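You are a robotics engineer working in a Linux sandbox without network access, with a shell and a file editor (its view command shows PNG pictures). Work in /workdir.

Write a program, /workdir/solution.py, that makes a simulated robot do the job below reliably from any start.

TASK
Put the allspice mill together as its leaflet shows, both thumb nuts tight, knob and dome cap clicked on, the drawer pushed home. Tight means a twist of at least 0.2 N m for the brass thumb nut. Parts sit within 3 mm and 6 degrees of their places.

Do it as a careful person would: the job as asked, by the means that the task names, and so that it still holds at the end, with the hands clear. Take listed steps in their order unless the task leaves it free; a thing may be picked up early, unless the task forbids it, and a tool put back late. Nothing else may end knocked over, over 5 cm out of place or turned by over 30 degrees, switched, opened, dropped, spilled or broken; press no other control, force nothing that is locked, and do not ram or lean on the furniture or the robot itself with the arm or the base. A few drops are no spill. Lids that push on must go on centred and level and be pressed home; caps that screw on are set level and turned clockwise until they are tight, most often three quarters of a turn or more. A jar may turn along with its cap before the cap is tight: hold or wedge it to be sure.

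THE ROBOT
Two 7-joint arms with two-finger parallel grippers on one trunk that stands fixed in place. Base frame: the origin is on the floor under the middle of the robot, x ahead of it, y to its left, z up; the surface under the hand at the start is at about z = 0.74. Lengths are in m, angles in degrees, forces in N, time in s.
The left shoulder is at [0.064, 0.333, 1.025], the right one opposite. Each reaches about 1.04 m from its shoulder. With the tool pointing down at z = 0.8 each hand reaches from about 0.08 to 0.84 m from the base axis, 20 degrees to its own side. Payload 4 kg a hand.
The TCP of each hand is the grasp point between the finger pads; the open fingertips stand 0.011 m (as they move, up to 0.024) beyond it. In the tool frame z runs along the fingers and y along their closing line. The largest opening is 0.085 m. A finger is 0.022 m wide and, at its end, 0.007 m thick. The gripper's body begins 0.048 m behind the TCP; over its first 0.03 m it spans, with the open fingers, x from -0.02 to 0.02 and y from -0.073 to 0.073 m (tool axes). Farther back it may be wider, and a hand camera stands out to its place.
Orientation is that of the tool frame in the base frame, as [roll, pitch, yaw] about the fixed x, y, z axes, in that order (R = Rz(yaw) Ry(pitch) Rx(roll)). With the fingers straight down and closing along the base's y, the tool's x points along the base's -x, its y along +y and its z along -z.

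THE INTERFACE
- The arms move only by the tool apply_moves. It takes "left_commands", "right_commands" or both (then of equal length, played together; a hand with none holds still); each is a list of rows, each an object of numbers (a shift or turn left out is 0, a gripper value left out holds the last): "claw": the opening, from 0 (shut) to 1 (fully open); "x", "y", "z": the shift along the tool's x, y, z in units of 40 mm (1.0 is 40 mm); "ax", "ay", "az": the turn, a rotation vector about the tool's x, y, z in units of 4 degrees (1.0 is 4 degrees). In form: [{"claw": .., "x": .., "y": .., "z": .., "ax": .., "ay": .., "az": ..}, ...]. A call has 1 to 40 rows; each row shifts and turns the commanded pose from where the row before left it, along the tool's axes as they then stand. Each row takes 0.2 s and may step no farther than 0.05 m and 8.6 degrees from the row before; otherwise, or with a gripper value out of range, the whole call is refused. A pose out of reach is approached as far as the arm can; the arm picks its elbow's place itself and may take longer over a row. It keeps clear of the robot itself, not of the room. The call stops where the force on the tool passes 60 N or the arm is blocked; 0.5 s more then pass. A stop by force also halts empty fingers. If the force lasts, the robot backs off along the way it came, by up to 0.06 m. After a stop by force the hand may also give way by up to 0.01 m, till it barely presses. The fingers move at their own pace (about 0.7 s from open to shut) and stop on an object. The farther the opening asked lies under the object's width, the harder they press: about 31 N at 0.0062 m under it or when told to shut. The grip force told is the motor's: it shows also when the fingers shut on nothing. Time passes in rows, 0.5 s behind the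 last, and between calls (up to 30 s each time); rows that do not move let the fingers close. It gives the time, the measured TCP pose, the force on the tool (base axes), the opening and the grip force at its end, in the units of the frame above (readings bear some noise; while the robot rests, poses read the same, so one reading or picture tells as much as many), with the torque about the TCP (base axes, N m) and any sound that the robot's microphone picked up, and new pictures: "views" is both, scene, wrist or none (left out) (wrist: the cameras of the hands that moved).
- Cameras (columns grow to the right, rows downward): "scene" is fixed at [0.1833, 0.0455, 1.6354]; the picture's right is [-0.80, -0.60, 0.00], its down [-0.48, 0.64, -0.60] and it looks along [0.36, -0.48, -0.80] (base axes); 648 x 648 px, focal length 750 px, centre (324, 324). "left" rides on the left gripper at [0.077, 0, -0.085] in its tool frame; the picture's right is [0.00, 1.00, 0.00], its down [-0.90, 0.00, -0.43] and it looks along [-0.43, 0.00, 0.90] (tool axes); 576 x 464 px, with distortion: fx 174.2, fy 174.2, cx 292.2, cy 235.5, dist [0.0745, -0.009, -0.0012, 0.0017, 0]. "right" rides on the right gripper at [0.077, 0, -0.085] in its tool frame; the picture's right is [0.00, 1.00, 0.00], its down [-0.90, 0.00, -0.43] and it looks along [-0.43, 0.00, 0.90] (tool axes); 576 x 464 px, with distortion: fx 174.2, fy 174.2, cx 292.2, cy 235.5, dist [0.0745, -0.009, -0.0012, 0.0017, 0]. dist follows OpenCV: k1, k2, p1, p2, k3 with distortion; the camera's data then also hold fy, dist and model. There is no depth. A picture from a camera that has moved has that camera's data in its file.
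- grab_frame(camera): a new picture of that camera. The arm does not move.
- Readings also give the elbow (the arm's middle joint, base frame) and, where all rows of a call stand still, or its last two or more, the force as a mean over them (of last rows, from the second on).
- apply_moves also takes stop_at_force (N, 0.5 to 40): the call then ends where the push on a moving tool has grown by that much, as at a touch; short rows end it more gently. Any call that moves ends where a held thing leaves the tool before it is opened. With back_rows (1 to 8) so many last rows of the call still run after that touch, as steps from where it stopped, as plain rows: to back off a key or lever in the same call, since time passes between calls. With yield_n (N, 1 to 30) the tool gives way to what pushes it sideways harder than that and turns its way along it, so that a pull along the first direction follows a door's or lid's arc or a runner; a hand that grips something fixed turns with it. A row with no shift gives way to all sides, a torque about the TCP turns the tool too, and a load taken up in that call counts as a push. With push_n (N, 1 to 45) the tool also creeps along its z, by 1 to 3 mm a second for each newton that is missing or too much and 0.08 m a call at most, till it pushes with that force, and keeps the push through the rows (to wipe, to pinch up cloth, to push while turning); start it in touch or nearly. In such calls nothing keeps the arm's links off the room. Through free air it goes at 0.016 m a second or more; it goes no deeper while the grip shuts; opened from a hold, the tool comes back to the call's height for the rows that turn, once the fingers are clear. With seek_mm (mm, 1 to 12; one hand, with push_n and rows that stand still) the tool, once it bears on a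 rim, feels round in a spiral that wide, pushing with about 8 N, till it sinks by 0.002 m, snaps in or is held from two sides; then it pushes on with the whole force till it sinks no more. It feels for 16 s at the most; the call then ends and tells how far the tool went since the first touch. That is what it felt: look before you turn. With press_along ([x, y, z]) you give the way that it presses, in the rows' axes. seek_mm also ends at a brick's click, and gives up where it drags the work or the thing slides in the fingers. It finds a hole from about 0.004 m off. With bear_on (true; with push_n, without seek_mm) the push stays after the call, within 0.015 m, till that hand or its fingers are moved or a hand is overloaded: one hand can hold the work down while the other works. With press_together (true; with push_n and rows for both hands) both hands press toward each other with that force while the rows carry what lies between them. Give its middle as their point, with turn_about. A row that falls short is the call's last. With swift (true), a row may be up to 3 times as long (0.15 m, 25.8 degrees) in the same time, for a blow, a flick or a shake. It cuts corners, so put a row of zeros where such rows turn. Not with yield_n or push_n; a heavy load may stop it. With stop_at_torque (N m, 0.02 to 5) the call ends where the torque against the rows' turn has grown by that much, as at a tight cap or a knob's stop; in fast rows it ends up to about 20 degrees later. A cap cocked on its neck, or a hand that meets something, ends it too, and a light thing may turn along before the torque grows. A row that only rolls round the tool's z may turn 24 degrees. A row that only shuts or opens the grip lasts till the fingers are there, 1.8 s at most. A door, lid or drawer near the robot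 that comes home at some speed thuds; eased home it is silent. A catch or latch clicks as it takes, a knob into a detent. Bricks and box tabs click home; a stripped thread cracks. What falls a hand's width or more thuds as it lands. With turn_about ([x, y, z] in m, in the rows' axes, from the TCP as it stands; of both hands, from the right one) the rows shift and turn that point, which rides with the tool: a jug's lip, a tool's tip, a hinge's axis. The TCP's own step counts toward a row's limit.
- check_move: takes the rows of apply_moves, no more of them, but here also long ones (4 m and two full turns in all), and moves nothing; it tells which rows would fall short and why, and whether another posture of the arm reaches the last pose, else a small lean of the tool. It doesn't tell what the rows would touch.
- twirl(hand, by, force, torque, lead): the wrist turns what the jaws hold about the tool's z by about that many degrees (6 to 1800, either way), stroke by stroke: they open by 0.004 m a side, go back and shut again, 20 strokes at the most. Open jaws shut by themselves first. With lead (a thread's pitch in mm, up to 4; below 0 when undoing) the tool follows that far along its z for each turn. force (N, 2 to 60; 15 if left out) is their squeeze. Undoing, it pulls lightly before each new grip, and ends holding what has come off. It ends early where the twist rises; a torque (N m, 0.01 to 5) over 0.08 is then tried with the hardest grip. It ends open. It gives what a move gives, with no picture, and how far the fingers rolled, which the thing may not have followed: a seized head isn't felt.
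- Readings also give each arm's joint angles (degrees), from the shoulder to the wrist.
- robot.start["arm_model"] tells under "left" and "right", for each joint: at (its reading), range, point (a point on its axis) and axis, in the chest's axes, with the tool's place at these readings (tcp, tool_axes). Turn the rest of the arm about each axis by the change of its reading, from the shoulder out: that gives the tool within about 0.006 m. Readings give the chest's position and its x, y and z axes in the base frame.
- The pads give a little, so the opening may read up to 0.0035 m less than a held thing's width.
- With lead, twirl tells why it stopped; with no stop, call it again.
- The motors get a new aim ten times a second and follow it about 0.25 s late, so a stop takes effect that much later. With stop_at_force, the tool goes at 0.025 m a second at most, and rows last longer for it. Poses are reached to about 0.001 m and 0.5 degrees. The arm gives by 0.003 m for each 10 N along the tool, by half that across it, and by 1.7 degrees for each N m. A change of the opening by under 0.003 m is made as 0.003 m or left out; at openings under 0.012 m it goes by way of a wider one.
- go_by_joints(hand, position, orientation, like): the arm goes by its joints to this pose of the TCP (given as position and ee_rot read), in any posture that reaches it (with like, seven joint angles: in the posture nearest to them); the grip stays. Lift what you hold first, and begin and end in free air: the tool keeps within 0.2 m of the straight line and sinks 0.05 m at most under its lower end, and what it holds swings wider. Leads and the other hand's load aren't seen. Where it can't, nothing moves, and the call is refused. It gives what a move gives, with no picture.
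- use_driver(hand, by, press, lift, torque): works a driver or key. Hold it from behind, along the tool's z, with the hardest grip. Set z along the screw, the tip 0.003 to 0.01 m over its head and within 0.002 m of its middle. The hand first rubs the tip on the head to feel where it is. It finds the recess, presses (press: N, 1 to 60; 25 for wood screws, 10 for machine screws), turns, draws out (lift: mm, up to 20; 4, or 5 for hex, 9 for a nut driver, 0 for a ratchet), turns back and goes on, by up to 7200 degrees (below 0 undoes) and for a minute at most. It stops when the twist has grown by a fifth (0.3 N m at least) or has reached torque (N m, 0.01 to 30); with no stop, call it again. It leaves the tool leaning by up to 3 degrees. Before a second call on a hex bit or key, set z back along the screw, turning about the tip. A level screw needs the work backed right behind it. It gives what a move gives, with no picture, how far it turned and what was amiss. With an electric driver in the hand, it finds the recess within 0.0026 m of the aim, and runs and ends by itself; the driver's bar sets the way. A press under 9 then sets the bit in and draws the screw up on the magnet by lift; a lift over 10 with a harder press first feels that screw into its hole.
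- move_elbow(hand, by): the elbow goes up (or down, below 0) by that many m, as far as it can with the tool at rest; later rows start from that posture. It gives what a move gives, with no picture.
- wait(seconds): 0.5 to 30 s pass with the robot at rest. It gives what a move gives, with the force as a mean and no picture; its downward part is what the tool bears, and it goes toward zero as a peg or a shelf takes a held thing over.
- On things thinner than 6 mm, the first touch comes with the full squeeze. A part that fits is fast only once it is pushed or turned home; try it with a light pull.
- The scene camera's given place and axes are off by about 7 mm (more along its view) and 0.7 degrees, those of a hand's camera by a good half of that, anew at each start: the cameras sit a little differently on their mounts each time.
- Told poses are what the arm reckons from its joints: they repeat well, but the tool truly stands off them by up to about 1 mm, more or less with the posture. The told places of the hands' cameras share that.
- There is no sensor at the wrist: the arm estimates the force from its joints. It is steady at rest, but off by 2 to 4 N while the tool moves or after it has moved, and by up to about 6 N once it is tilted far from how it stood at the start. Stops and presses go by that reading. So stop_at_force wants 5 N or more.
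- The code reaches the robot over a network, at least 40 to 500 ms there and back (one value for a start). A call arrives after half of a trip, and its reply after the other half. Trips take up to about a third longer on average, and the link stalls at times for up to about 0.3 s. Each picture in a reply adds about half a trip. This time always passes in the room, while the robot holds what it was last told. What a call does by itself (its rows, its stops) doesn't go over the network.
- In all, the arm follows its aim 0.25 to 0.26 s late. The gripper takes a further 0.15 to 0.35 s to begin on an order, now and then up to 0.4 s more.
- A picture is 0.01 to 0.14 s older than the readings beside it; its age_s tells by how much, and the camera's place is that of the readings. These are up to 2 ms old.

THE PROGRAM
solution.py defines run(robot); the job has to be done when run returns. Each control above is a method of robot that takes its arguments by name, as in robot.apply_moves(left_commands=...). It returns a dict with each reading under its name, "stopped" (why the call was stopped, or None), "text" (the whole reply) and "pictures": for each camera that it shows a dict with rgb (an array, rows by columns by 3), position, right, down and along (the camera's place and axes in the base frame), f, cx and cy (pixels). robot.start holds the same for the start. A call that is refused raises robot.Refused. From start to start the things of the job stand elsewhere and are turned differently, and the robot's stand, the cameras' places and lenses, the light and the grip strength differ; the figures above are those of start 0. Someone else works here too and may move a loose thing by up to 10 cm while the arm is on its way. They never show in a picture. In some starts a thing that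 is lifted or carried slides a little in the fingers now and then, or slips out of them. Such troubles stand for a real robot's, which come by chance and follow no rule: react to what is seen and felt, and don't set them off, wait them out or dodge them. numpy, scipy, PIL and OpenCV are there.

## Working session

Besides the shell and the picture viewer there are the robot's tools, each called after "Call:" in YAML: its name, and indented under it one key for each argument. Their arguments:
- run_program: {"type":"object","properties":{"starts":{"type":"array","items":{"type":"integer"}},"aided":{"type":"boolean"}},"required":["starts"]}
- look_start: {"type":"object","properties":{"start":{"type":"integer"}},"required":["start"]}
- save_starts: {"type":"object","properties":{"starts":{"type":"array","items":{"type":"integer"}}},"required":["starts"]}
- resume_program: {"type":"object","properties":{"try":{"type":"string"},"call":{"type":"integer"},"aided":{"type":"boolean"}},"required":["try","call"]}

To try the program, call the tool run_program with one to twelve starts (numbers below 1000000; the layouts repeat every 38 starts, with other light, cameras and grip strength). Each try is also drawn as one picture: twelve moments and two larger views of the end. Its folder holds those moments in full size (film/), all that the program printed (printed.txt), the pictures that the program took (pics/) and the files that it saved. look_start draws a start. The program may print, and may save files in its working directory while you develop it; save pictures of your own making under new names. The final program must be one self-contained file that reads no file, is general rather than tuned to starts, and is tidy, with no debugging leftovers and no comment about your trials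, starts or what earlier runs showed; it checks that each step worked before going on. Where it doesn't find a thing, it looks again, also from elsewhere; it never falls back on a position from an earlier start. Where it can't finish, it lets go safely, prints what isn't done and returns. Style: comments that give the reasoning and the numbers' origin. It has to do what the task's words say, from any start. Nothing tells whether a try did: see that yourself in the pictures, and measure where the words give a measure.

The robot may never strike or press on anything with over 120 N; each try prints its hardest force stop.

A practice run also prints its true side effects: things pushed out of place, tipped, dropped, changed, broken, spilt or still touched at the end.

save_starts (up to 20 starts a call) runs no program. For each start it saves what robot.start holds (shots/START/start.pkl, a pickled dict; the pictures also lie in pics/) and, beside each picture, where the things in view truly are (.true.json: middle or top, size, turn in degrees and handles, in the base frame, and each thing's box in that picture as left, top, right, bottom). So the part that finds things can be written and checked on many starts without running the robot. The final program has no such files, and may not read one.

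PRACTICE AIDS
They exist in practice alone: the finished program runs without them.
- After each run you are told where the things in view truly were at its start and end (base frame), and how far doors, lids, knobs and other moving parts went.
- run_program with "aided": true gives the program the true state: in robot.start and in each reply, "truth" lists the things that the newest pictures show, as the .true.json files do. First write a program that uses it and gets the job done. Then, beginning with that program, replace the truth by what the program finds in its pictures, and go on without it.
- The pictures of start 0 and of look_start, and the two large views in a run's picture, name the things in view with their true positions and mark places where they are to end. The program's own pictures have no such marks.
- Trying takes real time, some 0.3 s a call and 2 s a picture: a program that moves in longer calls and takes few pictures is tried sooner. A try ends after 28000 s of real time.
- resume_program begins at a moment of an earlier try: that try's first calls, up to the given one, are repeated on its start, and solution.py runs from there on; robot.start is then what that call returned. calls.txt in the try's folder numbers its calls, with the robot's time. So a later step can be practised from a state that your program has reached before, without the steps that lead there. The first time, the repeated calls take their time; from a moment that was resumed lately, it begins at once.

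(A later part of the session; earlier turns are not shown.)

```bash
cd /workdir; cat src/i_bench.py src/j_handling.py
```

```text
# ---------------------------------------------------------------------------
# What stands where, and moving about above it
# ---------------------------------------------------------------------------

LOOKOUT = 250  # above the table: the camera sees half of the bench, and the fingers clear the mill and the signs
ALOFT = 330  # above the table: even a hand that sinks by 50 mm clears the leaflet, which is 265 mm tall


class Bench:
    def __init__(self, hand):
        self.hand = hand
        self.table, self.stand, self.clutter = TABLE, None, np.zeros((0, 3))
        self.box, self.placed, self.loose = None, [], []
        self.held, self.hold = None, None  # the part in the hand, and its pose in the tool's frame
        self.sweeps = self.surveys = 0
        self.first_views = self.laid_out = None  # the pictures of the first sweep, and the parts as they stood then

    @property
    def parts(self):
        return [p for p in (self.box, *self.placed, *self.loose) if p and not p.lost]

    def shapes(self, *without):
        return [(p.shape, p.T) for p in self.parts if p not in without] + [(STAND, self.stand)] * (self.stand is not None)

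    def obstacles(self, *without):
        return np.vstack([self.clutter] + [p.points for p in self.parts if p not in without])

    def headroom(self, poses):
        """How high the hand, with what it holds, is above whatever lies within 20 mm of it, at each of the poses."""
        def squares(points):
            return tuple(np.clip(np.int32((points[:, :2] + (500, 1400)) / 5), 0, 399).T)

        points, tops = self.obstacles(self.held), np.full((400, 400), self.table + 10)  # stereo misses lower things
        np.maximum.at(tops, squares(points), points[:, 2])
        tops = ndimage.maximum_filter(tops, 9)
        own = np.vstack([hand_points(0), hand_points(OPEN)] if self.held is None else
                        [hand_points(self.held.width), apply(self.hold, self.held.rims)])
        return np.array([np.min(points[:, 2] - tops[squares(points)]) for points in (apply(T, own) for T in poses)])

    def route(self, goal, pace, margin):
        """The corners of a way to the goal: up, across with this margin above all that stands there, and down."""
        hand = self.hand
        if apart(hand.T, goal) < 12 and abs(hand.yaw_at(goal) - hand.yaw) < 10:
            return [goal]
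        way = hand.way_to(goal, pace)
        heights = np.array([T[2, 3] for T in way])
        if self.held:
            heights[1:-1] = heights.min()
        for _ in range(3):  # a pose that is raised may have to come nearer, and so pass over other things
            way = [hand.within_reach(moved(T, (z - T[2, 3]) * UP)) for T, z in zip(way, heights)]
            needed = np.maximum(heights, ndimage.maximum_filter1d(heights + margin - self.headroom(way), 3))
            heights = np.minimum(np.maximum.accumulate(needed), np.maximum.accumulate(needed[::-1])[::-1])
        way = [moved(T, (z - T[2, 3]) * UP) for T, z in zip(way, heights)]
        return [way[0], *way, way[-1], goal]

    def travel(self, goal, width=None, look=True):
        """Go to the goal, if need be by way of a better posture. A part is carried low and at half pace."""
        hand = self.hand
        pace, margin = (25, 15) if self.held else (45, 30)
        for again in (False, True):
            arrived = hand.through(self.route(goal, pace, margin), pace, width=width, look=look)
            self.check_hold()
            if again or not (hand.flipped or hand.stopped == 'out of reach'):
                break
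            hand.unwind(self.table + ALOFT)
        if not arrived:
            raise Trouble(f'the arm stopped on its way ({hand.stopped})')

    def check_hold(self):
        """The pads give by up to 3.5 mm; a narrower opening means that the part is gone."""
        if self.held and (self.hand.width < self.held.width - 5 or 'left the tool' in str(self.hand.stopped)):
            part, self.held = self.held, None
            part.T, part.lost = self.hand.T @ self.hold, True
            raise Trouble(f'the {part.name} slipped out of the fingers')

    def cleared(self, T):
        """About this pose: higher or nearer, if things or the arm's reach ask for it."""
        for _ in range(3):
            T = self.hand.within_reach(moved(T, max(15 - self.headroom([T])[0], 0) * UP))
        return T

    def look_from(self, T):
        self.travel(self.cleared(T), None if self.held else OPEN)
        return self.hand.view()

    def look_round(self, place, height, backs=(10, 50, -25, -60)):
        """Three pictures of a place, with the camera to three sides of it.

        The hand stands back by the first of `backs`, unless another lets it come lower or see past the mill."""
        middle, around_it = self.hand.middle_yaw(pose(place)), place + Block(*[around(10)] * 3).corners()

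        def stand(turn):
            poses = [self.cleared(tool_pose(place + height * UP, middle + turn) @ flat(back)) for back in backs]
            costs = [T[2, 3] + 200 * hidden(around_it, (T @ TOLD_MOUNT)[:3, 3], self.shapes()).mean() for T in poses]
            return poses[np.argmin(costs + np.abs(np.subtract(backs, backs[0])) / 2)]

        return [self.look_from(stand(turn)) for turn in ((-100, 0, 100) if self.hand.yaw < middle else (100, 0, -100))]

    def sweep(self, yaw=90):
        """Pictures of the whole bench, about 90 mm apart: along a near line, and back along an arc at full reach.

        A last line leads past the next kit's sign, whose top can't be seen from the first, nor edge-on from the arc."""
        height, stops, self.sweeps = TABLE + LOOKOUT, [], self.sweeps + 1
        if self.sweeps > 16:
            raise RuntimeError('looking for the parts again and again has led nowhere')
        for y in np.linspace(-90, -720, 8):
            stops.append(tool_pose((420, y, height), yaw))
        for bearing in np.linspace(-30, 26, 8):
            stops.append(tool_pose(apply(flat(*self.hand.shoulder[:2], height, bearing), (655, 0, 0)), yaw + bearing))
        for y in np.linspace(-130, 140, 4):
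            stops.append(tool_pose((570, y, height), yaw))
        return [self.look_from(T) for T in stops]

    def survey(self):
        """Find the box, the loose parts and whatever else stands about.

        Every other time the camera is on the hand's other side, so that it sees what was hidden before."""
        views = self.sweep(270 if self.surveys % 2 else 90)
        self.surveys += 1
        self.first_views = self.first_views or list(views)
        if not self.box:
            self.use_mount(mount_of(finger_sight(views)[1]), views)
        self.clutter = relief(views, self.table)
        if self.placed:
            self.find_mill(views)
        else:
            self.find_box(views)
        plan, self.loose = Plan(views), [part for part in self.loose if not part.lost]
        found = [(merit, name, T) for name in LOOKS if self.lacks(name) for merit, T in sightings(plan, name, self.table)]
        known = len(self.loose)
        for _, name, T in sorted(found, key=lambda f: -f[0]):  # where two parts claim a thing, the surer one gets it
            if self.lacks(name) and self.is_free(T):
                self.loose.append(Part(name, lug_turn(views, T) if name == 'burr' else T))
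        self.clutter = relief(views, self.table, [p.points for p in self.parts])
        self.find_stand()
        if self.laid_out is None:
            self.laid_out = [copy.copy(p) for p in self.parts]
        else:  # from afar, a part that has fallen on its head looks upright
            for part in self.loose[known:]:
                part.lost = not self.examine(part, part.T)

    def find_stand(self):
        """Stereo misses much of the stand, so the two parts on it have to tell where it is."""
        bridge, spindle = (next((p for p in self.loose if p.name == name), None) for name in ('bridge', 'spindle'))
        if self.stand is None and bridge and spindle:
            self.stand = max(bridge.T, bridge.T @ flat(yaw=180), key=lambda T: (inv(T) @ spindle.T)[1, 3])
        if self.stand is not None:
            board = STAND.solids[0]
            top = np.insert(grid((board.half[0], 6), (board.half[1], 5)), 2, board.half[2], axis=1) + board.middle
            self.clutter = np.vstack([self.clutter, apply(self.stand, top)])

    def lacks(self, name):
        return sum(p.name == name for p in self.parts) < 1 + (name == 'nut')

    def find_box(self, views):
        """Find the bare box, and measure the camera's mount on it. Adds three near pictures to the views."""
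        boxes = sightings(Plan(views), 'box', self.table)
        if not boxes:
            raise Trouble("the mill's box wasn't found")
        B = boxes[0][1]
        close = self.look_round(B[:3, 3], 185, (10,))
        B = fit_upright(best_outlines(close, SHAPES['box'], B), B, 5, 2)[0]
        B = max(B, B @ flat(yaw=180), key=lambda T: opening_mark(views + close, T))
        mount, B = calibrate(views + close, close + [o.view for o in best_outlines(views, SHAPES['box'], B)], B)
        views += close
        self.use_mount(mount, views)
        self.table, self.box = B[2, 3], Part('box', B)

    def find_mill(self, views):
        """Find the box with the parts on it: where it was, unless it matches clearly better elsewhere."""
        def fitted(B, bonus=0.0):
            on_it = [(p.shape, B @ inv(self.box.T) @ p.T) for p in self.placed]
            B, merit = fit_upright(best_outlines(views, SHAPES['box'], B, on_it), B, 5, 4)
            return merit + bonus, B

        others = [max(T, T @ flat(yaw=180), key=lambda B: opening_mark(views, B))
                  for _, T in Plan(views).candidates(SHAPES['box'], self.table, LOOKS['box'].levels, 180, 3)]
        self.shift_mill(max(fitted(self.box.T, 0.1), *map(fitted, others), key=lambda m: m[0])[1])

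    def shift_mill(self, B):
        change = B @ inv(self.box.T)
        for part in (self.box, *self.placed):
            part.T = change @ part.T

    def use_mount(self, mount, views):
        self.hand.mount = mount
        for view in (*views, *self.first_views):
            view.mount = mount

    def is_free(self, T):
        """Whether no known part takes up this place."""
        return all(p.shape.distance(apply(inv(p.T), T[:3, 3] + 3 * UP)) > 3 and apart(p.T, T) > 12 for p in self.parts)

    def spot(self, part, view):
        """Measure a part's place in a near picture; tells whether it is still there."""
        merit, T = recognise([view], part.name, part.T, 9)
        if merit < LOOKS[part.name].least:
            return False
        T = recognise([view], part.name, T, 1)[1]
        part.T = part.home = lug_turn([view], T) if part.name == 'burr' else T
        return True

    def floors(self, place, reach):
        """The heights on which something may lie that is within reach of a place: the table, the stand, the mill."""
        tops = [(self.stand, STAND.solids[0]), (self.box.T, SHAPES['box'].solids[2])]
        tops += [(p.T, Block(around(66), around(26), (0, p.shape.height))) for p in self.placed if p.name == 'bridge']
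        return [self.table] + [T[2, 3] + top.spans[2][1] for T, top in tops if T is not None
                               and Block(*top.spans[:2], around(1e4)).distance(apply(inv(T), (*place, 0))) < reach]

    def examine(self, part, T):
        """Look from three sides at a part that lies at about T, and find how it lies. Tells whether it is there."""
        place, known, long = apply(T, part.shape.middle), self.shapes(part), part.name in LONG
        views = self.look_round(place, norm(part.rims - part.shape.middle).max() + 40)
        views, reach, least = [without_known(view, known) for view in views], 16 + 8 * long, LOOKS[part.name].least
        floors, foot = self.floors(place[:2], 10 + 50 * long), apply(T, part.rims)[:, 2].min()
        if foot > self.table + 50 and np.abs(np.subtract(floors, foot)).min() > 3:  # in its seat
            floors.append(foot)
            if part.name == 'spindle' and lean_of(T) < 4:  # from afar it doesn't show on the box's grain
                reach = 56

        def find(middle, reach):
            level = locate(views, part.name, middle, floors, reach, known)
            if long or level[0] > least:
                return level
            leaning = locate(views, part.name, middle, floors, reach, known, leaning=True)  # on the edge of something
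            return leaning if leaning[0] > level[0] + 0.05 else level

        merit, T = find(place[:2], reach)
        found = apply(T, part.shape.middle)[:2]
        if np.abs(found - place[:2]).max() > reach - 4:  # at the edge of the search, a wrong pose may match best
            merit, T = max((merit, T), find(found, min(reach, 24)), key=lambda f: f[0])
        rivals = [p for p in self.parts if p is not part and (p in self.loose or p.name == part.name)]
        if merit < min(max(0.65 * least, 0.29), least):
            return False
        if any(p.shape.distance(apply(inv(p.T) @ T, part.shape.middle)) < 0 for p in rivals):  # that part is what was seen
            return False
        if sum(apart(T, empty) < 30 for empty in part.empty) > 1:  # something there only looks like it
            return False
        if lean_of(T) < 5:
            T = flat(*T[:3, 3], yaw_of(T))
            T = lug_turn(views, T) if part.name == 'burr' else T
        part.T = part.home = T
        return True

    def leads(self, part):
        """Poses in which a lost part may lie, the likeliest first: among the things that weren't there at the first sweep."""
        known = self.shapes()
        taken = [old.points for old in self.laid_out if all(apart(old.T, p.T) > 1.5 for p in self.parts)]
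        views = [without_known(without_old(view, first, self.table, taken), known)
                 for view, first in zip(self.sweep(), self.first_views)]
        size = max(part.shape.radius, part.shape.height / 2) * (0.6 if part.name in LONG else 1)
        places, middle = new_things(views, BENCH, self.table + 12, size, 5), self.box.T[:2, 3]
        for floor in self.floors(middle, 0)[1:]:
            places += new_things(views, np.add.outer(middle, around(90)), floor + 12, size, 2)
        found = [locate(views, part.name, place, self.floors(place, size + 20), size / 2 + 8, known) for place in places]
        return [T for _, T in sorted(found, key=lambda f: -f[0])]

    def search(self, part, goal):
        """Find a part that has fallen or been moved. If it fell near its goal, that is the first place to look."""
        if part is self.box:
            raise Astray("the box isn't where it was")
        near = apart(part.T, goal) < 60
        if not (near and self.examine(part, goal) or any(self.examine(part, T) for T in [*self.leads(part), *[goal] * (not near)])):
            raise Astray(f"the {part.name} isn't to be found")
        part.lost = False

    def open_places(self, part, keep_off=()):
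        """Places among the laid-out parts, well within reach, where a part can be set down: the openest and nearest first."""
        points = np.vstack([self.obstacles(part), *keep_off])[:, :2]
        area = cv2.convexHull(np.float32([p.T[:2, 3] for p in self.laid_out]))
        places = [p for p in part.T[:2, 3] + grid((600, 25), (600, 25))
                  if cv2.pointPolygonTest(area, p.tolist(), True) > -40
                  and self.hand.spare(tool_pose((*p, self.table + 100), 0)) > 40]
        return sorted(places, key=lambda p: norm(p - part.T[:2, 3]) / 20 - min(norm(points - p).min(), part.shape.radius + 60))


# ---------------------------------------------------------------------------
# Handling parts
# ---------------------------------------------------------------------------

class Handling(Bench):
    def choose_grip(self, part, goals, cost_at_goal):
        """The tool's pose on the part that suits best, both where it lies and at one of the goals, and its width there."""
        best, known = (np.inf, None, None), {}
        points = np.vstack([self.obstacles(part), part.points[part.rims[:, 2] > part.grip.tip + 40]])
        for extra, grip in enumerate((part.grip, *OTHER_GRIPS.get(part.name, ()))):
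            yaws = range(0, 360, 15) if grip.closing is None else (grip.closing, grip.closing + 180)
            for tilt, yaw in itertools.product(grip.tilts, yaws):
                if (cost := extra + abs(tilt) / 10) > best[0]:
                    break
                G = grip_pose(grip, yaw, tilt)
                cost += self.pick_cost(part, part.T @ G, grip.width, points)
                keys = [(grip.at, tilt, round(yaw_of(inv(goals[0]) @ goal) + yaw) % 360) for goal in goals]
                known.update({key: cost_at_goal(goal @ G) for key, goal in zip(keys, goals) if key not in known})
                best = min(best, (cost + min(known[key] for key in keys), G, grip.width), key=lambda b: b[0])
        return best[1:]

    def pick_cost(self, part, tool, width, points):
        return self.hand.strain(tool, HOVER) + crowding(tool, width + part.room, points) + part.miss_cost(tool)

    def take(self, part, goals, cost_at_goal):
        """Look at the part from just above, until it is where it was thought to be; then grip it."""
        for _ in range(8):
            if part.lost:
                self.search(part, goals[0])
            if part.rest and part.name == 'spindle':  # it can't stand on the table, so it stays in the tilted hand
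                return self.take_fallen(part, [goals[0][:3, 3]], cost_at_goal)
            if part.rest:
                self.lay_down(self.take_fallen(part, *self.open_floor(part)))
                continue
            (G, width), thought = self.choose_grip(part, goals, cost_at_goal), part.T
            above = moved(part.T @ G, HOVER * UP)
            self.travel(above, width + part.room)
            spotted = self.spot(part, self.hand.view())
            # At the mill or on it, one picture may not tell the part from what is around it.
            part.lost = not spotted and (part is self.box or not self.examine(part, part.T))
            change = inv(thought) @ part.T
            if not part.lost and norm(change[:3, 3]) < 5 and norm(turn_of(change)) < 10:
                if not spotted:
                    self.travel(above, width + part.room, look=False)
                return self.grasp(part, G, width)
        raise Trouble(f"the {part.name} couldn't be made out")

    def grasp(self, part, G, width):
        """From above the part, go down to the pose G on it, where it is so wide, and grip it."""
        hand, goal = self.hand, part.T @ G
        if self.lower(moved(goal, 15 * UP)):
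            self.lower(goal)
        if norm((hand.T - goal)[:3, 3]) < 2.5:
            hand.grip(width - 10)  # 6 mm under the width gives the full squeeze
            if hand.width < width - 4.5:
                part.empty.append(part.T)
            elif hand.width < width + (9 if part.name == 'burr' and part.rest else 2.5):  # it may be caught by its lugs
                # The pads centre the part and square it up; along them it stays as it stood.
                off = inv(hand.T) @ goal
                keeps_turn = part.name in ROUND and not part.rest
                self.held, part.width = part, width
                self.hold = self.first_hold = pose(off[:3, 3] * (1, 0, 1), turn_of(off) * (0, 1, keeps_turn)) @ inv(G)
                return
        hand.grip(width + part.room)
        self.rise(HOVER)
        part.misses.append(goal)
        part.lost = part.rest > 0 and not self.examine(part, part.T)
        raise Trouble(f"the {part.name} wasn't gripped")

    def plan_turn(self, part, places, cost_at_goal, turning=True):
        """The best way to grip a fallen part and set it down at one of the places, turned a quarter toward upright.

        Gives the cost, the opening and the tool's two poses."""
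        hand, points, plans = self.hand, np.vstack([self.obstacles(part), part.points]), []
        in_place = turning and part.name == 'spindle'  # high above the table, where the hand may lie flat

        def tilt_cost(tool, width, floor=self.table):
            body = hand_points(width)[hand_points(width)[:, 2] < -20]
            return (tool_angles(tool)[1] / 55) ** 4 + max(floor + 10 - apply(tool, body)[:, 2].min(), 0) / 2

        alongs = (0, -22, 19, 34) if part.name == 'spindle' else [0]  # to either end of its shaft, and to its square
        tilts = range(STEEPEST[0], STEEPEST[1] + 1, 5)
        for along, (width, yaw, turn), tilt in itertools.product(alongs, fallen_grips(part, turning), tilts):
            wanted = tilt + turn
            then = np.clip(wanted, *((-85, 50) if in_place else STEEPEST))
            if abs(then - wanted) <= (0 if in_place else 12):  # from so small a lean a part settles by itself
                tool = pinch_pose(part, along, width, yaw, tilt, then)
                cost = (abs(along) / 20 + abs(then - wanted) / 12 + tilt_cost(tool, width, part.points[:, 2].min())
                        + self.pick_cost(part, tool, width, points))
                plans.append((cost, width, tool, then))
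        best = np.inf, None, None, None
        for cost, width, tool, then in sorted(plans, key=lambda plan: plan[0])[:8]:
            hold = inv(tool) @ part.T
            for (rank, place), twist in itertools.product(enumerate(places), range(-90, 91, 30) if turning else [0]):
                if cost + rank / 10 < best[0]:
                    goal = tool_pose((0, 0, 0), hand.middle_yaw(pose(place)) + twist, then)
                    foot = (goal @ hold)[:3, 3] if in_place else (
                        *apply(goal @ hold, part.shape.middle)[:2], apply(goal @ hold, part.rims)[:, 2].min())
                    goal = moved(goal, np.subtract(place, foot))
                    total = cost + rank / 10 + abs(twist) / 200 + tilt_cost(goal, width) / (1 + 3 * in_place) + cost_at_goal(goal)
                    best = min(best, (total, width, tool, goal), key=lambda b: b[0])
        return best

    def take_fallen(self, part, places, cost_at_goal):
        """Grip a fallen part so that it can be turned, and give the tool's pose for that.

        Where the part lies awkwardly, it is laid in the open first."""
        cost, *plan = self.plan_turn(part, places, cost_at_goal)
        if cost > 5:
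            easier, *detour = self.plan_turn(part, *self.open_floor(part), turning=False)
            if easier < cost - 2:
                self.lay_down(self.grip_fallen(part, *detour))
                if not part.rest:
                    raise Trouble(f'the {part.name} has tipped while it was moved')
                cost, *plan = self.plan_turn(part, places, cost_at_goal)
        if cost == np.inf:
            raise Trouble(f"the {part.name} can't be set upright")
        return self.grip_fallen(part, *plan)

    def open_floor(self, part):
        """A few open places on the table, well apart, and the cost of a tool pose there."""
        places, points = [], self.obstacles(part)
        for place in self.open_places(part):
            if len(places) < 6 and all(norm(place - other[:2]) > 60 for other in places):
                places.append(np.r_[place, self.table])
        return places, lambda tool: self.hand.strain(tool, HOVER) + crowding(tool, part.grip.width + 2 * GAP, points)

    def grip_fallen(self, part, width, tool, goal):
        self.travel(moved(tool, HOVER * UP), width + part.room, look=False)
        self.grasp(part, inv(part.T) @ tool, width)
        return goal

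    def lay_down(self, tool):
        """Lower the held part with the tool at about this pose until it touches, let it settle, and see how it lies."""
        part = self.held
        self.travel(moved(tool, 25 * UP), look=False)
        self.lower(moved(tool, -3 * UP))
        part.T = self.hand.T @ self.hold
        self.let_go(part.width)
        if not self.examine(part, part.T):
            part.lost = True
            raise Trouble(f'the {part.name} rolled away')

    def lower(self, goal, force=6, way=-UP):
        """Line up with the goal, then go to it gently along `way`. Tells whether nothing was met.

        The estimated force drifts, so a stop only counts if the hand gets no farther on a second try."""
        hand = self.hand
        for attempt in range(4):
            left = (goal - hand.T)[:3, 3] @ way
            start = moved(goal, -max(left - 1, 0) * way) if attempt == 0 else hand.T
            poses = between(hand.T, start, 4) + between(start, moved(start, ((goal - start)[:3, 3] @ way) * way), 4)
            arrived = hand.follow(poses, stop_at_force=force)
            self.check_hold()
            if arrived:
                return True
            if hand.stopped == 'out of reach':
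                raise Trouble("the arm doesn't reach")
            if not 1.5 < (goal - hand.T)[:3, 3] @ way < left - 1.5:
                break
        return False

    def sink(self, seat, rims, slack, seek=3, way=-UP):
        """Bring the held part to within `slack` of the seat, feeling for the hole wherever it bears on a rim."""
        hand, goal = self.hand, seat @ inv(self.hold)

        def left():
            return (goal - hand.T)[:3, 3] @ way

        hand.go(moved(goal, -min(rims[0] + 12, left()) * way))
        # Halts just before each rim show how far the arm has strayed, which the next leg takes out.
        for before_seat in (*np.add(rims, 3), -1.5):
            if before_seat < left() - 1 and not self.lower(moved(goal, -before_seat * way), way=way):
                break
        for _ in range(3):
            if (before := left()) <= slack or not seek:
                break
            hand.stay(3, push_n=9, seek_mm=seek, press_along=(way @ hand.T[:3, :3]).tolist())
            self.check_hold()
            if left() > before - 1:
                break
        return left() <= slack

    def rise(self, by, **options):
        top = moved(self.hand.T, by * UP)
        return self.hand.through(between(self.hand.T, top, 30), **options)

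    def let_go(self, width, rise=HOVER):
        self.held = None
        self.hand.grip(width + 2 * GAP)
        self.rise(rise, look=True)

    def fit_hold(self, views):
        """The held part's pose as it was gripped, its best pose if it slid, and how much better that one matches.

        Between flat pads it can only slide along them and turn about the line of the squeeze."""
        part, pads = self.held, flat(z=fingertip(self.held.width) - 5)
        fingers = [(Shape(*gripper_blocks(part.width)), flat())]

        def outlines(T):
            return [Outline(view.but(tool=flat(), field=view.field), part.shape, T, fingers, held=True) for view in views]

        kept, match = fit(outlines(self.first_hold), self.first_hold, (0.5, 0.2, 0.15, 0.2, 0.5, 0), frame=pads)
        lower = moved(self.first_hold, -4 * self.hand.T[2, :3])  # it slides down rather than up
        slid = fit(outlines(lower), lower, (1, 0.2, 5, 0.2, 5, 0), (3, 0, 7, 0, 12, 0), pads)[0]
        slid, other = fit(outlines(slid), slid, (1, 0.2, 3, 0.2, 3, 0), frame=pads)
        return kept, slid, other - match

    def measure_hold(self, view):
        """See how the part sits in the hand. What lies behind it can mimic a slide, so a slide has to show twice."""
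        hand = self.hand
        kept, slid, gain = self.fit_hold([view])
        if gain > 0.05:
            here = hand.T
            self.travel(moved(here, (-30, 0, 25)))
            kept, slid, gain = self.fit_hold([view, hand.view()])
            self.travel(here, look=False)
        self.hold = slid if gain > 0.07 else kept

    def put_back(self, place=None):
        """Set the held part down: at this place or in the open; the spindle and a fallen part where they were taken from."""
        part = self.held
        if part.rest:
            return self.lay_down(part.home @ inv(self.hold))
        if part.name != 'spindle':
            part.home = flat(*(self.open_places(part)[0] if place is None else place), self.table, yaw_of(part.T))
        turns = range(0, 360, 30) if part.name in ROUND else [0]
        home = min((part.home @ flat(yaw=yaw) for yaw in turns), key=lambda T: self.hand.strain(T @ inv(self.hold)))
        self.travel(moved(home @ inv(self.hold), HOVER * UP))
        self.measure_hold(self.hand.view())
        self.sink(home, (7,), 3, seek=3 * (part.name == 'spindle'))  # its pin has to find the stand's hole
        part.T = home
        self.let_go(part.width)
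```

```bash
cd /workdir; cat src/g_recognise.py src/h_grips.py
```

```text
# ---------------------------------------------------------------------------
# Telling the parts apart
# ---------------------------------------------------------------------------

TABLE = 740.0  # its stated height; the box's pictures give it more closely

# foot: above the table, where the part is laid out; levels: heights of its clearest edges; period: the turn after
# which it looks the same (0 if round); least: the merit under which a match is taken for something else (lower for
# parts with thin or faint edges); tints: as `tint` gives them, for brass also with the light mirrored in it.
Look = collections.namedtuple('Look', 'foot levels period least tints')
LOOKS = dict(
    box=Look(0, (67.5,), 180, 0.42, [(-0.70, 0.14, 0.05)]),
    burr=Look(0, (20,), 0, 0.38, [(-0.57, -0.01, 0.03)]),
    spindle=Look(5, (11,), 0, 0.24, [(-0.31, -0.01, 0.07)]),
    hopper=Look(0, (46,), 0, 0.42, [(-0.96, 0.38, -0.30)]),
    bridge=Look(23, (7.7,), 180, 0.55, [(-0.64, -0.17, 0.28)]),
    nut=Look(0, (13.7,), 0, 0.53, [(-0.17, 0.10, -0.58), (0.1, 0.0, -0.3), (0.3, -0.15, 0.05)]),
    bush=Look(0, (20,), 0, 0.43, [(-0.26, 0.12, -0.53), (0.0, 0.0, -0.3)]),
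    ring=Look(0, (13.7,), 0, 0.45, [(-0.81, 0.66, 0.10)]),
    crank=Look(0, (4.5, 13.7), 360, 0.34, [(-0.05, -0.09, 0.18)]),
    cap=Look(0, (13.7,), 0, 0.52, [(-1.07, -0.05, 0.13)]),
    knob=Look(0, (20,), 0, 0.55, [(-0.75, 0.16, 0.01)]),
    drawer=Look(0, (39,), 180, 0.40, [(-0.75, 0.15, -0.14)]),
)
TINT_SPREAD = np.array([0.2, 0.06, 0.12])
BORED = 'nut', 'bush', 'ring', 'crank'  # they show a dark hole from above


def hole_mark(views, name, T):
    """How much darker the middle of a part's top is than the rest; a hole gives 0.5 or more."""
    shape = SHAPES[name]
    r, z = (7, 13.7) if name == 'crank' else (0.72 * shape.radius, shape.height + 0.1)
    return contrast(views, shape, T, [(r, 0, z), (-r, 0, z), (0, r, z), (0, -r, z)], [(0, 0, z)])


def off_tint(name, outlines, T):
    """A cost, 0.4 at most, for how far a thing's colour lies from the part's."""
    if T[2, 3] > TABLE + 50:  # on the mill; the tints hold against the pale wood only
        return 0.1
    return min(0.03 * np.mean(((tint(outlines, T) - LOOKS[name].tints) / TINT_SPREAD) ** 2, axis=1).min(), 0.4)


def recognise(views, name, T, reach=3.0, hidden_by=()):
    """Fit a part near T. Gives how surely it is that part, from its edges, colour and marks, and its pose."""
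    shape, look = SHAPES[name], LOOKS[name]
    outlines = best_outlines(views, shape, T, hidden_by)
    T, merit = fit_upright(outlines, T, reach, 4 if look.period else 0)
    if not merit:
        return 0.0, T
    merit -= off_tint(name, outlines, T)
    seen_in = [o.view for o in outlines]
    if name in (*BORED, 'cap', 'knob') and (hole := hole_mark(seen_in, name, T)) is not None:
        merit -= np.clip(0.45 - hole if name in BORED else hole - 0.3, 0, 0.3)
    if name == 'drawer':  # its brass knob is yellower than what lies to either side of it
        knob = contrast(seen_in, shape, T, [(x, -45, 31.5) for x in (-3, 0, 3)], [(x, -45, 31) for x in around(20)], 1)
        merit -= np.clip(0.3 - (knob or 0), 0, 0.3)
    return merit, T


def opening_mark(views, T):
    """How much darker the middle of the box's -y wall is than its sides: over 0.1 at the opening, about 0 at the back."""
    walls, middle = ([(x, -57.8, z) for x in xs for z in (18, 26)] for xs in ((-48, -38, 38, 48), (-12, 0, 12)))
    mark = contrast(views, SHAPES['box'], T, walls, middle)
    return 0.08 if mark is None else mark


def lug_turn(views, T):
    """The burr's pose, turned to its two small lugs: they are less yellow than the table on either side of them."""
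    a, marks = np.radians(np.arange(360)), np.zeros(360)
    tops = np.array([np.c_[r * np.cos(a), r * np.sin(a), 6.2 + 0 * a] for r in (21.5, 22.8)])
    for outline in best_outlines(views, SHAPES['burr'], T, count=6):
        view = outline.view
        uv = view.project(apply(T, tops))
        yellow = (np.log(sample(view.rgb.astype(np.float32), uv) + 25) @ CHANNELS[1]).mean(axis=0)
        yellow = ndimage.uniform_filter1d(yellow, 9, mode='wrap')
        unseen = Shape(cylinder(20.7, 0, 20.5)).hides(tops[0], apply(inv(T), view.camera[:3, 3]))
        unseen = ndimage.maximum_filter1d(unseen | (sample(view.free, uv, cv2.INTER_NEAREST)[0] == 0), 29, mode='wrap')
        left, right = (np.roll(yellow, side) - yellow for side in around(14))  # a lug is 16 degrees wide
        marks += (np.minimum(left, right) + np.abs(left - right) / 4) * ~unseen / outline.scale ** 2
    return T @ flat(yaw=wrap(np.argmax(ndimage.gaussian_filter1d(marks[:180] + marks[180:], 2, mode='wrap')), 180))


def sightings(plan, name, table):
    """Places in the plan where the part may be, with their merits, the likeliest first."""
    look, found = LOOKS[name], []
    count = 3 if name in ('box', 'hopper', 'bridge', 'drawer') else 10  # little else looks like the large parts
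    for _, T in plan.candidates(SHAPES[name], table + look.foot, look.levels, look.period, count):
        found.append(recognise(plan.views, name, T))
        if name == 'drawer':  # its rim looks the same from either end
            found.append(recognise(plan.views, name, T @ flat(0, 20.5, 0, 180), 6))
    return sorted((f for f in found if f[0] >= look.least), key=lambda f: -f[0])


# The poses in which a part comes to rest on a flat top. The second is a quarter turn from upright.
UPRIGHT, LYING, UPTURNED = (pose(turn=(0, turn, 0)) for turn in (0, -90, 180))
RESTS = {name: [UPRIGHT, LYING, UPTURNED] for name in ROUND} | dict(
    burr=[UPRIGHT, LYING @ flat(yaw=90), UPTURNED],  # with its lugs to the sides
    spindle=[UPRIGHT, pose(turn=(0, -95, 0))],  # on its cone's rim and its tip
    hopper=[UPRIGHT, LYING],  # these three are alike from above and below
    ring=[UPRIGHT, LYING],
    bridge=[UPRIGHT],
    box=[UPRIGHT],
    crank=[UPRIGHT, LYING, pose(turn=(0, 184, 0)), *[pose(turn=(turn, 0, 0)) for turn in (90, -90)]],
    drawer=[flat(yaw=90), pose(turn=(-90, 0, 0)), UPTURNED, *[pose(turn=(0, turn, 0)) for turn in (90, -90)]])
LONG = dict(spindle=80, bridge=30, crank=30, drawer=30)  # they often lie with one end on something, as steeply as this


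def rough_poses(views, name, place, floor, rest, reach, steepest):
    """A part's poses in one rest near a place, one for each coarse turn and lean, with their rough scores and headings."""
    shape, long = SHAPES[name], name in LONG
    shifts = np.insert(grid(*[(reach, 2 + 2 * long)] * 2), 2, 0, axis=1)
    turns = name not in ROUND or abs(rest[2, 2]) < 0.5

    def laid(lean, yaw):
        T = flat(*place, 0, yaw) @ pose(turn=(0, lean, 0)) @ rest @ pose(-shape.middle)
        return moved(T, (floor - apply(T, shape.points)[:, 2].min()) * UP)

    for lean, yaw in itertools.product(grid((steepest * turns, 10 if long else 15))[:, 0], range(0, 360 if turns else 1, 30)):
        outlines = [o for o in best_outlines(views, shape, laid(lean, yaw), count=3) if len(o.points) >= 8]
        if outlines:
            yaws = yaw + grid((12 * turns, 6 if long else 10))[:, 0]
            scores = np.array([match(outlines, laid(lean, finer), shifts) for finer in yaws])
            i, j = np.unravel_index(scores.argmax(), scores.shape)
            yield scores[i, j], moved(laid(lean, yaws[i]), shifts[j]), yaws[i], turns, floor


def locate(views, name, place, floors, reach, known=(), leaning=False):
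    """Fit a part near a place, in any pose in which it can rest on one of the floors. Gives its merit and pose.

    All poses are tried roughly first, a long part's in pictures of half the size; the best are then fitted closely."""
    shape, long, tries, others = SHAPES[name], name in LONG, [], []
    shrunk, steepest = [view.shrunk(1 + long) for view in views], LONG.get(name, 75 * leaning)
    for floor, rest in itertools.product(floors, RESTS[name]):
        around_it = Block(*[around(10)] * 3).corners() + (*place, floor + (30 if name == 'spindle' else 14))
        open_views = [view for view in shrunk if hidden(around_it, view.camera[:3, 3], known).mean() < 0.6]
        found = sorted(rough_poses(open_views, name, place, floor, rest, reach, steepest), key=lambda f: -f[0])
        tries, others = tries + found[:1], others + found[1:]
    best = 0.0, 0.0, flat(*place, floors[0])
    for _, T, yaw, turns, floor in tries + sorted(others, key=lambda f: -f[0])[:8]:
        outlines, leans = best_outlines(views, shape, T, known, 3), long or leaning
        spread = (3, 3, 0.5 + 3 * leans, 3 * leans * turns, (2 + 4 * leans) * turns, 10 * turns)
        search = (2, 2, 2 * leans, 0, 4 * leans * turns, 4 * turns)
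        T, merit = fit(outlines, T, spread, search, flat(*apply(T, shape.middle), yaw))
        if merit:
            points = apply(T, shape.points)
            gaps = [points[:, 2] - floors[0]] + [other.distance(apply(inv(P), points)) for other, P in known]
            sunk = max(-np.min(gaps) - 1.5, 0)  # into the table or another thing, which cannot be
            merit = merit * (1 - off_tint(name, outlines, T)) - sunk / 20
            # A match counts for more the more edges it explains: an upturned nut also has all that an upright one has.
            weight = np.sqrt(np.mean([len(o.points) * o.spacing for o in outlines]))
            best = max(best, ((merit - 0.1) * weight, merit, T), key=lambda b: b[0])
    return best[1:]


def without(view, *fields):
    """The view without the edges that run the same way as those in one of these edge fields."""
    way = view.field / (norm(view.field) + 1e-3)[..., None]
    explained = np.max([np.sum(way * field, axis=2) for field in fields], axis=0)
    return view.but(field=view.field * np.clip(1 - 1.5 * explained, 0, 1)[..., None])


def without_known(view, known):
    """The view without the edges of the known things."""
    field = np.zeros_like(view.field)
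    for shape, T in known:
        uv, normals = with_normals(*Outline(view, shape, T, [k for k in known if k[1] is not T]).draw(T))
        for (u, v), value in zip(uv, doubled(normals)):
            cv2.circle(field, (round(u), round(v)), 2, value.tolist(), -1)
    return without(view, field)


def without_old(view, earlier, table, taken):
    """The view without the edges that an earlier picture from its place shows, to within a pixel.

    `taken` are the points of things that stood in the earlier picture, and have been moved since."""
    old = earlier.field.copy()
    for points in taken:
        hull = cv2.convexHull(earlier.project(points).astype(np.int32))
        cv2.polylines(cv2.fillConvexPoly(old, hull, 0), [hull], True, 0, 4)
    ground = np.insert(grid((200, 50), (200, 50)) + view.camera[:2, 3], 2, table, axis=1)
    warp = cv2.findHomography(earlier.project(ground), view.project(ground))[0]
    old = cv2.warpPerspective(old, warp, view.free.shape[::-1])
    return without(view, *[np.roll(old, shift, (0, 1)) for shift in grid((1, 1), (1, 1))])


def new_things(views, region, z, radius, count):
    """The places in a region at which most of the views' edges fall together on the plane z, within this radius."""
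    plan = Plan([view.but(rgb=norm(view.field) ** 2) for view in views], region)
    edges, total = 0, 0.01
    for strength, weight in plan.layers(z):
        edges, total = edges + strength * weight, total + weight
    edges = cv2.GaussianBlur(edges / total, None, 0.7 * radius / CELL)
    j, i = np.nonzero((edges == ndimage.maximum_filter(edges, int(radius) + 1)) & (edges > 0.1 * edges.max()))
    return [plan.origin + CELL * np.array([i[k], j[k]]) for k in np.argsort(-edges[j, i])[:count]]


def stereo_points(a, b, table, known):
    """Points above the table, from two views that were taken side by side at the same height.

    Laid on the table's plane, the two pictures differ only by a shift along the line between the cameras,
    and the shift grows with a point's height."""
    eye, other = a.camera[:3, 3], b.camera[:3, 3]
    frame = flat(eye[0], eye[1], table, np.degrees(np.arctan2(*(other - eye)[1::-1])))
    xs, ys = np.meshgrid(np.arange(-560, 480, CELL), np.arange(-480, 480, CELL))
    ground = apply(frame, np.dstack([xs, ys, 0 * xs]))
    pictures, free = [], []
    for view in (a, b):
        uv = view.project(ground)
        pictures.append(np.uint8(np.log(sample(view.rgb, uv) + 25.0) * 100 - 320))
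        mask = view.free.copy()
        for points in known:  # with 4 pixels around them
            hull = cv2.convexHull(view.project(points).astype(np.int32))
            cv2.polylines(cv2.fillConvexPoly(mask, hull, 0), [hull], True, 0, 9)
        free.append(sample(mask, uv, cv2.INTER_NEAREST) * (apply(inv(view.camera), ground)[..., 2] > 100))
    # 92 cells of shift are a height of about 220 mm.
    matcher = cv2.StereoSGBM_create(-4, 96, 5, P1=300, P2=2400, disp12MaxDiff=1, preFilterCap=31,
                                    uniquenessRatio=15, speckleWindowSize=60, speckleRange=2)
    shift = matcher.compute(*pictures) / 16
    sharp = np.abs(cv2.Scharr(pictures[0], cv2.CV_32F, 1, 0, scale=1 / 32)).max(axis=2) > 4  # more than wood grain
    j, i = np.nonzero((shift > 1) & sharp & (free[0] > 0))
    both = free[1][j, (i - shift[j, i]).astype(int)] > 0
    ground, shift = ground[j[both], i[both]], shift[j[both], i[both]] * CELL
    return ground + (shift / (shift + norm(other - eye)))[:, None] * (eye - ground)


def relief(views, table, known=()):
    """The tops of all that stands on the table, one point for each 5 mm square; `known` are things to leave out."""
    clouds = [stereo_points(a, b, table, known) for a, b in zip(views, views[1:]) if 60 < apart(a.camera, b.camera) < 130]
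    low, high = np.array([*BENCH, (table + 8, table + 240)]).T + [(50, -50, 0), (50, 150, 0)]
    votes = np.zeros(np.int32((high - low) / 5) + 1, np.uint8)
    for points in clouds:
        votes[tuple(np.int32((points[((points > low) & (points < high)).all(axis=1)] - low) / 5).T)] += 1
    # A mismatch is a small patch, or is seen in one pair only: keep the larger ones in which several pairs agree.
    patches, count = ndimage.label(votes, np.ones((3, 3, 3)))
    size, agreed = (np.bincount(patches[votes > n], minlength=count + 1) for n in (0, 1))
    real = (size >= 40) & (agreed >= 3)
    tops = (real[patches] * (np.arange(votes.shape[2]) + 1)).max(axis=2)
    i, j = np.nonzero(tops)
    return low + 5 * np.c_[i + 0.5, j + 0.5, tops[i, j] - 0.5]


# ---------------------------------------------------------------------------
# Choosing how to hold a part
# ---------------------------------------------------------------------------

# width: between the pads; tip: the fingertips' height above the part's foot; floor: the least height of their
# corners, to clear what the part is set into; closing: the tool's yaw on the part (None: any); at: where on it.
Grip = collections.namedtuple('Grip', 'width tip floor closing at tilts',
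                              defaults=(1.5, None, (0, 0), (0, -10, 10, -20, 20, -30, 30, -40)))
GRIPS = dict(
    box=Grip(48, 66.5, tilts=(0,)),  # by its collar, which is so low that the fingertips must rest on the top
    burr=Grip(40, 9, 8.5, 0),  # between the lugs, above the collar
    spindle=Grip(8, 70),
    hopper=Grip(56.5, 40),  # so high that the palm stays clear of the spindle's top
    bridge=Grip(24, 1.5, 1.5, 0),
    nut=Grip(26, 3),
    bush=Grip(19, 9.5, 9.5),
    ring=Grip(34, 2),
    crank=Grip(20, 2, 1.5, 0),  # by its hub
    cap=Grip(17.5, 4),
    knob=Grip(25, 9),
    drawer=Grip(51.6, 20, 1.5, 90, (0, -4)),  # by its sides, near its centre of weight
)
OTHER_GRIPS = dict(  # for a part that has something right beside it
    burr=[Grip(40, 9, 8.5)],  # with a finger above a lug
    bridge=[Grip(24, 1.5, 1.5, 0, (x, 0)) for x in (-28, 28, -50, 50)],
    crank=[Grip(20, 6.5, 6.5, 90), Grip(15, 1, 1, 0, (36, 0))])  # with a finger above its arm; by its arm
GAP = 6.5  # between each open finger and the part
HOVER = 55  # above a grip: the open fingers then clear the tallest loose part, and the camera sees it from near
WRIST = (Block((40, 100), around(20), (-115, -76)),  # the camera, the housing above it, a plug and the wrist itself
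         Block((30, 80), around(46), (-175, -125)), Block((-53, 0), around(20), (-135, -85)),
         Lathe(*[(45, z) for z in range(-340, -69, 30)]))


class Part:
    def __init__(self, name, T):
        self.name, self.shape, self.grip = name, SHAPES[name], GRIPS[name]
        self.T = self.home = T  # where it is, and where it was taken from
        self.lost = False
        self.width = self.grip.width  # the opening at which it was last gripped
        self.misses = []  # tool poses in which it couldn't be gripped
        self.empty = []  # its supposed poses when the fingers shut on nothing
        self.turned, self.clicked = 0.0, False  # how far the fingers have screwed it on; whether it has snapped on
        self.rims = np.vstack([s.edges(np.array([1e4, 0, 1e4]), 4.0)[:, :3] for s in self.shape.solids] + [self.shape.points])

    @property
    def points(self):
        return apply(self.T, self.rims)

    @property
    def rest(self):
        """Which of its resting poses it is in; 0 is upright."""
        if self.name == 'spindle':  # it only stands in a hole
            return int(lean_of(self.T) > 4)
        if self.name in ROUND:
            return round(lean_of(self.T) / 90)
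        return int(np.argmax([rest[2, :3] @ self.T[2, :3] for rest in RESTS[self.name]]))

    @property
    def room(self):
        """How much wider than the part the fingers come down. After every other miss they try with less."""
        return 6 if len(self.misses) % 2 else 2 * GAP

    def miss_cost(self, tool):
        return 3 * sum(apart(tool, miss) < 15 and norm(turn_of(inv(miss) @ tool)) < 25 for miss in self.misses)


def grip_pose(grip, yaw, tilt):
    """The tool's pose in the frame of a part that it holds."""
    # A tilted finger touches the part near its lower corner, which must stay above the floor.
    touch = (5 * np.sign(tilt), 0, fingertip(grip.width))
    height = max(grip.tip, grip.floor + 6 * abs(np.sin(np.radians(tilt))))
    return tool_pose((*grip.at, height), yaw, tilt) @ pose(np.negative(touch))


@functools.cache
def hand_points(width):
    return np.vstack([s.corners() for s in (*gripper_blocks(width), *WRIST)]
                     + [s.edges(None, 25)[:, :3] for s in (gripper_blocks(width)[0], *WRIST[:3])])


def crowding(T, width, points, lifts=(*range(0, 50, 7), 65, 80)):
    """A cost for how near the hand comes to these points when it is lowered to T; under 1 is comfortable."""
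    points = points[norm(points[:, :2] - T[:2, 3] + 150 * T[:2, 2]) < 130 + 200 * norm(T[:2, 2])]
    if not len(points):
        return 0.0
    local = apply(inv(T), np.vstack([points - lift * UP for lift in lifts]))
    gaps = np.array([solid.distance(local).min() for solid in (*gripper_blocks(width), *WRIST)])
    return float(np.sum(np.clip(1 - gaps / 12, 0, None) ** 2 / 4 + 4 * np.clip(-gaps, 0, None)))


# Where a fallen part is pinched: on the middle of its widest band; the spindle on its shaft, the crank on its hub.
PINCHES = dict(burr=(0, 0, 12), spindle=(0, 0, 68), hopper=(0, 0, 23), nut=(0, 0, 9), bush=(0, 0, 13.5), ring=(0, 0, 7),
               cap=(0, 0, 7), knob=(0, 0, 17), crank=(0, 0, 6.8), drawer=(0, 10, 19.5))
STEEPEST = -55, 35  # tilts at which the plug behind the gripper and the camera still clear the table


def fallen_grips(part, turning):
    """Ways to grip a fallen part: the opening, the tool's yaw, and the tilt that turns the part a quarter toward upright.

    The pads close level and square to the side that is to come up. A round part that is only to be carried
    can also be taken by its ends, as it has to be when it has rolled against something."""
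    upright, quarter = (rest[2, :3] for rest in RESTS[part.name][:2])
    side = upright if part.rest == 1 else quarter
    width = dict(crank=13.6, drawer=39)[part.name] if part.rest > 2 else GRIPS[part.name].width
    for spin in range(0, 360, 30) if part.name in ROUND and part.rest == 2 else [0]:
        x, y, z = (part.T @ flat(yaw=spin))[:3, :3] @ side
        heading, lean = np.degrees(np.arctan2(y, x)), np.degrees(np.arccos(z)) * turning
        yield from ((width, heading, lean), (width, heading + 180, -lean))
        if not turning and part.rest == 1 and part.name in ROUND and part.name != 'spindle':
            yield from ((part.shape.height, heading + turn, 0) for turn in around(90))


def pinch_pose(part, along, width, yaw, tilt, then):
    """The tool's pose on a fallen part: as deep as the fingertips' corners allow, at this tilt and at the one to come."""
    middle = tool_pose(apply(part.T, PINCHES[part.name] + along * UP), yaw, tilt)
    offsets = grid((8, 2), (4, 1)) + (0, 5)  # of the fingertip from the pinch: along the tool's x and z
    corners = []
    for angle in (tilt, then):
        lowest = apply(tool_pose((0, 0, 0), yaw, angle) @ inv(middle), part.points)[:, 2].min()
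        sin, cos = np.sin(np.radians(angle)), np.cos(np.radians(angle))
        corners.append(-lowest - offsets @ (sin, cos) - 9.5 * abs(sin))  # half a finger's width, less its rounding
    cost = 5 * np.maximum(0.5 - corners[0], 0) + np.maximum(-corners[1], 0) / 2 + np.abs(offsets[:, 0]) / 10 - offsets[:, 1] / 4
    x, z = offsets[cost.argmin()]
    return middle @ pose((x, 0, z - fingertip(width)))
```

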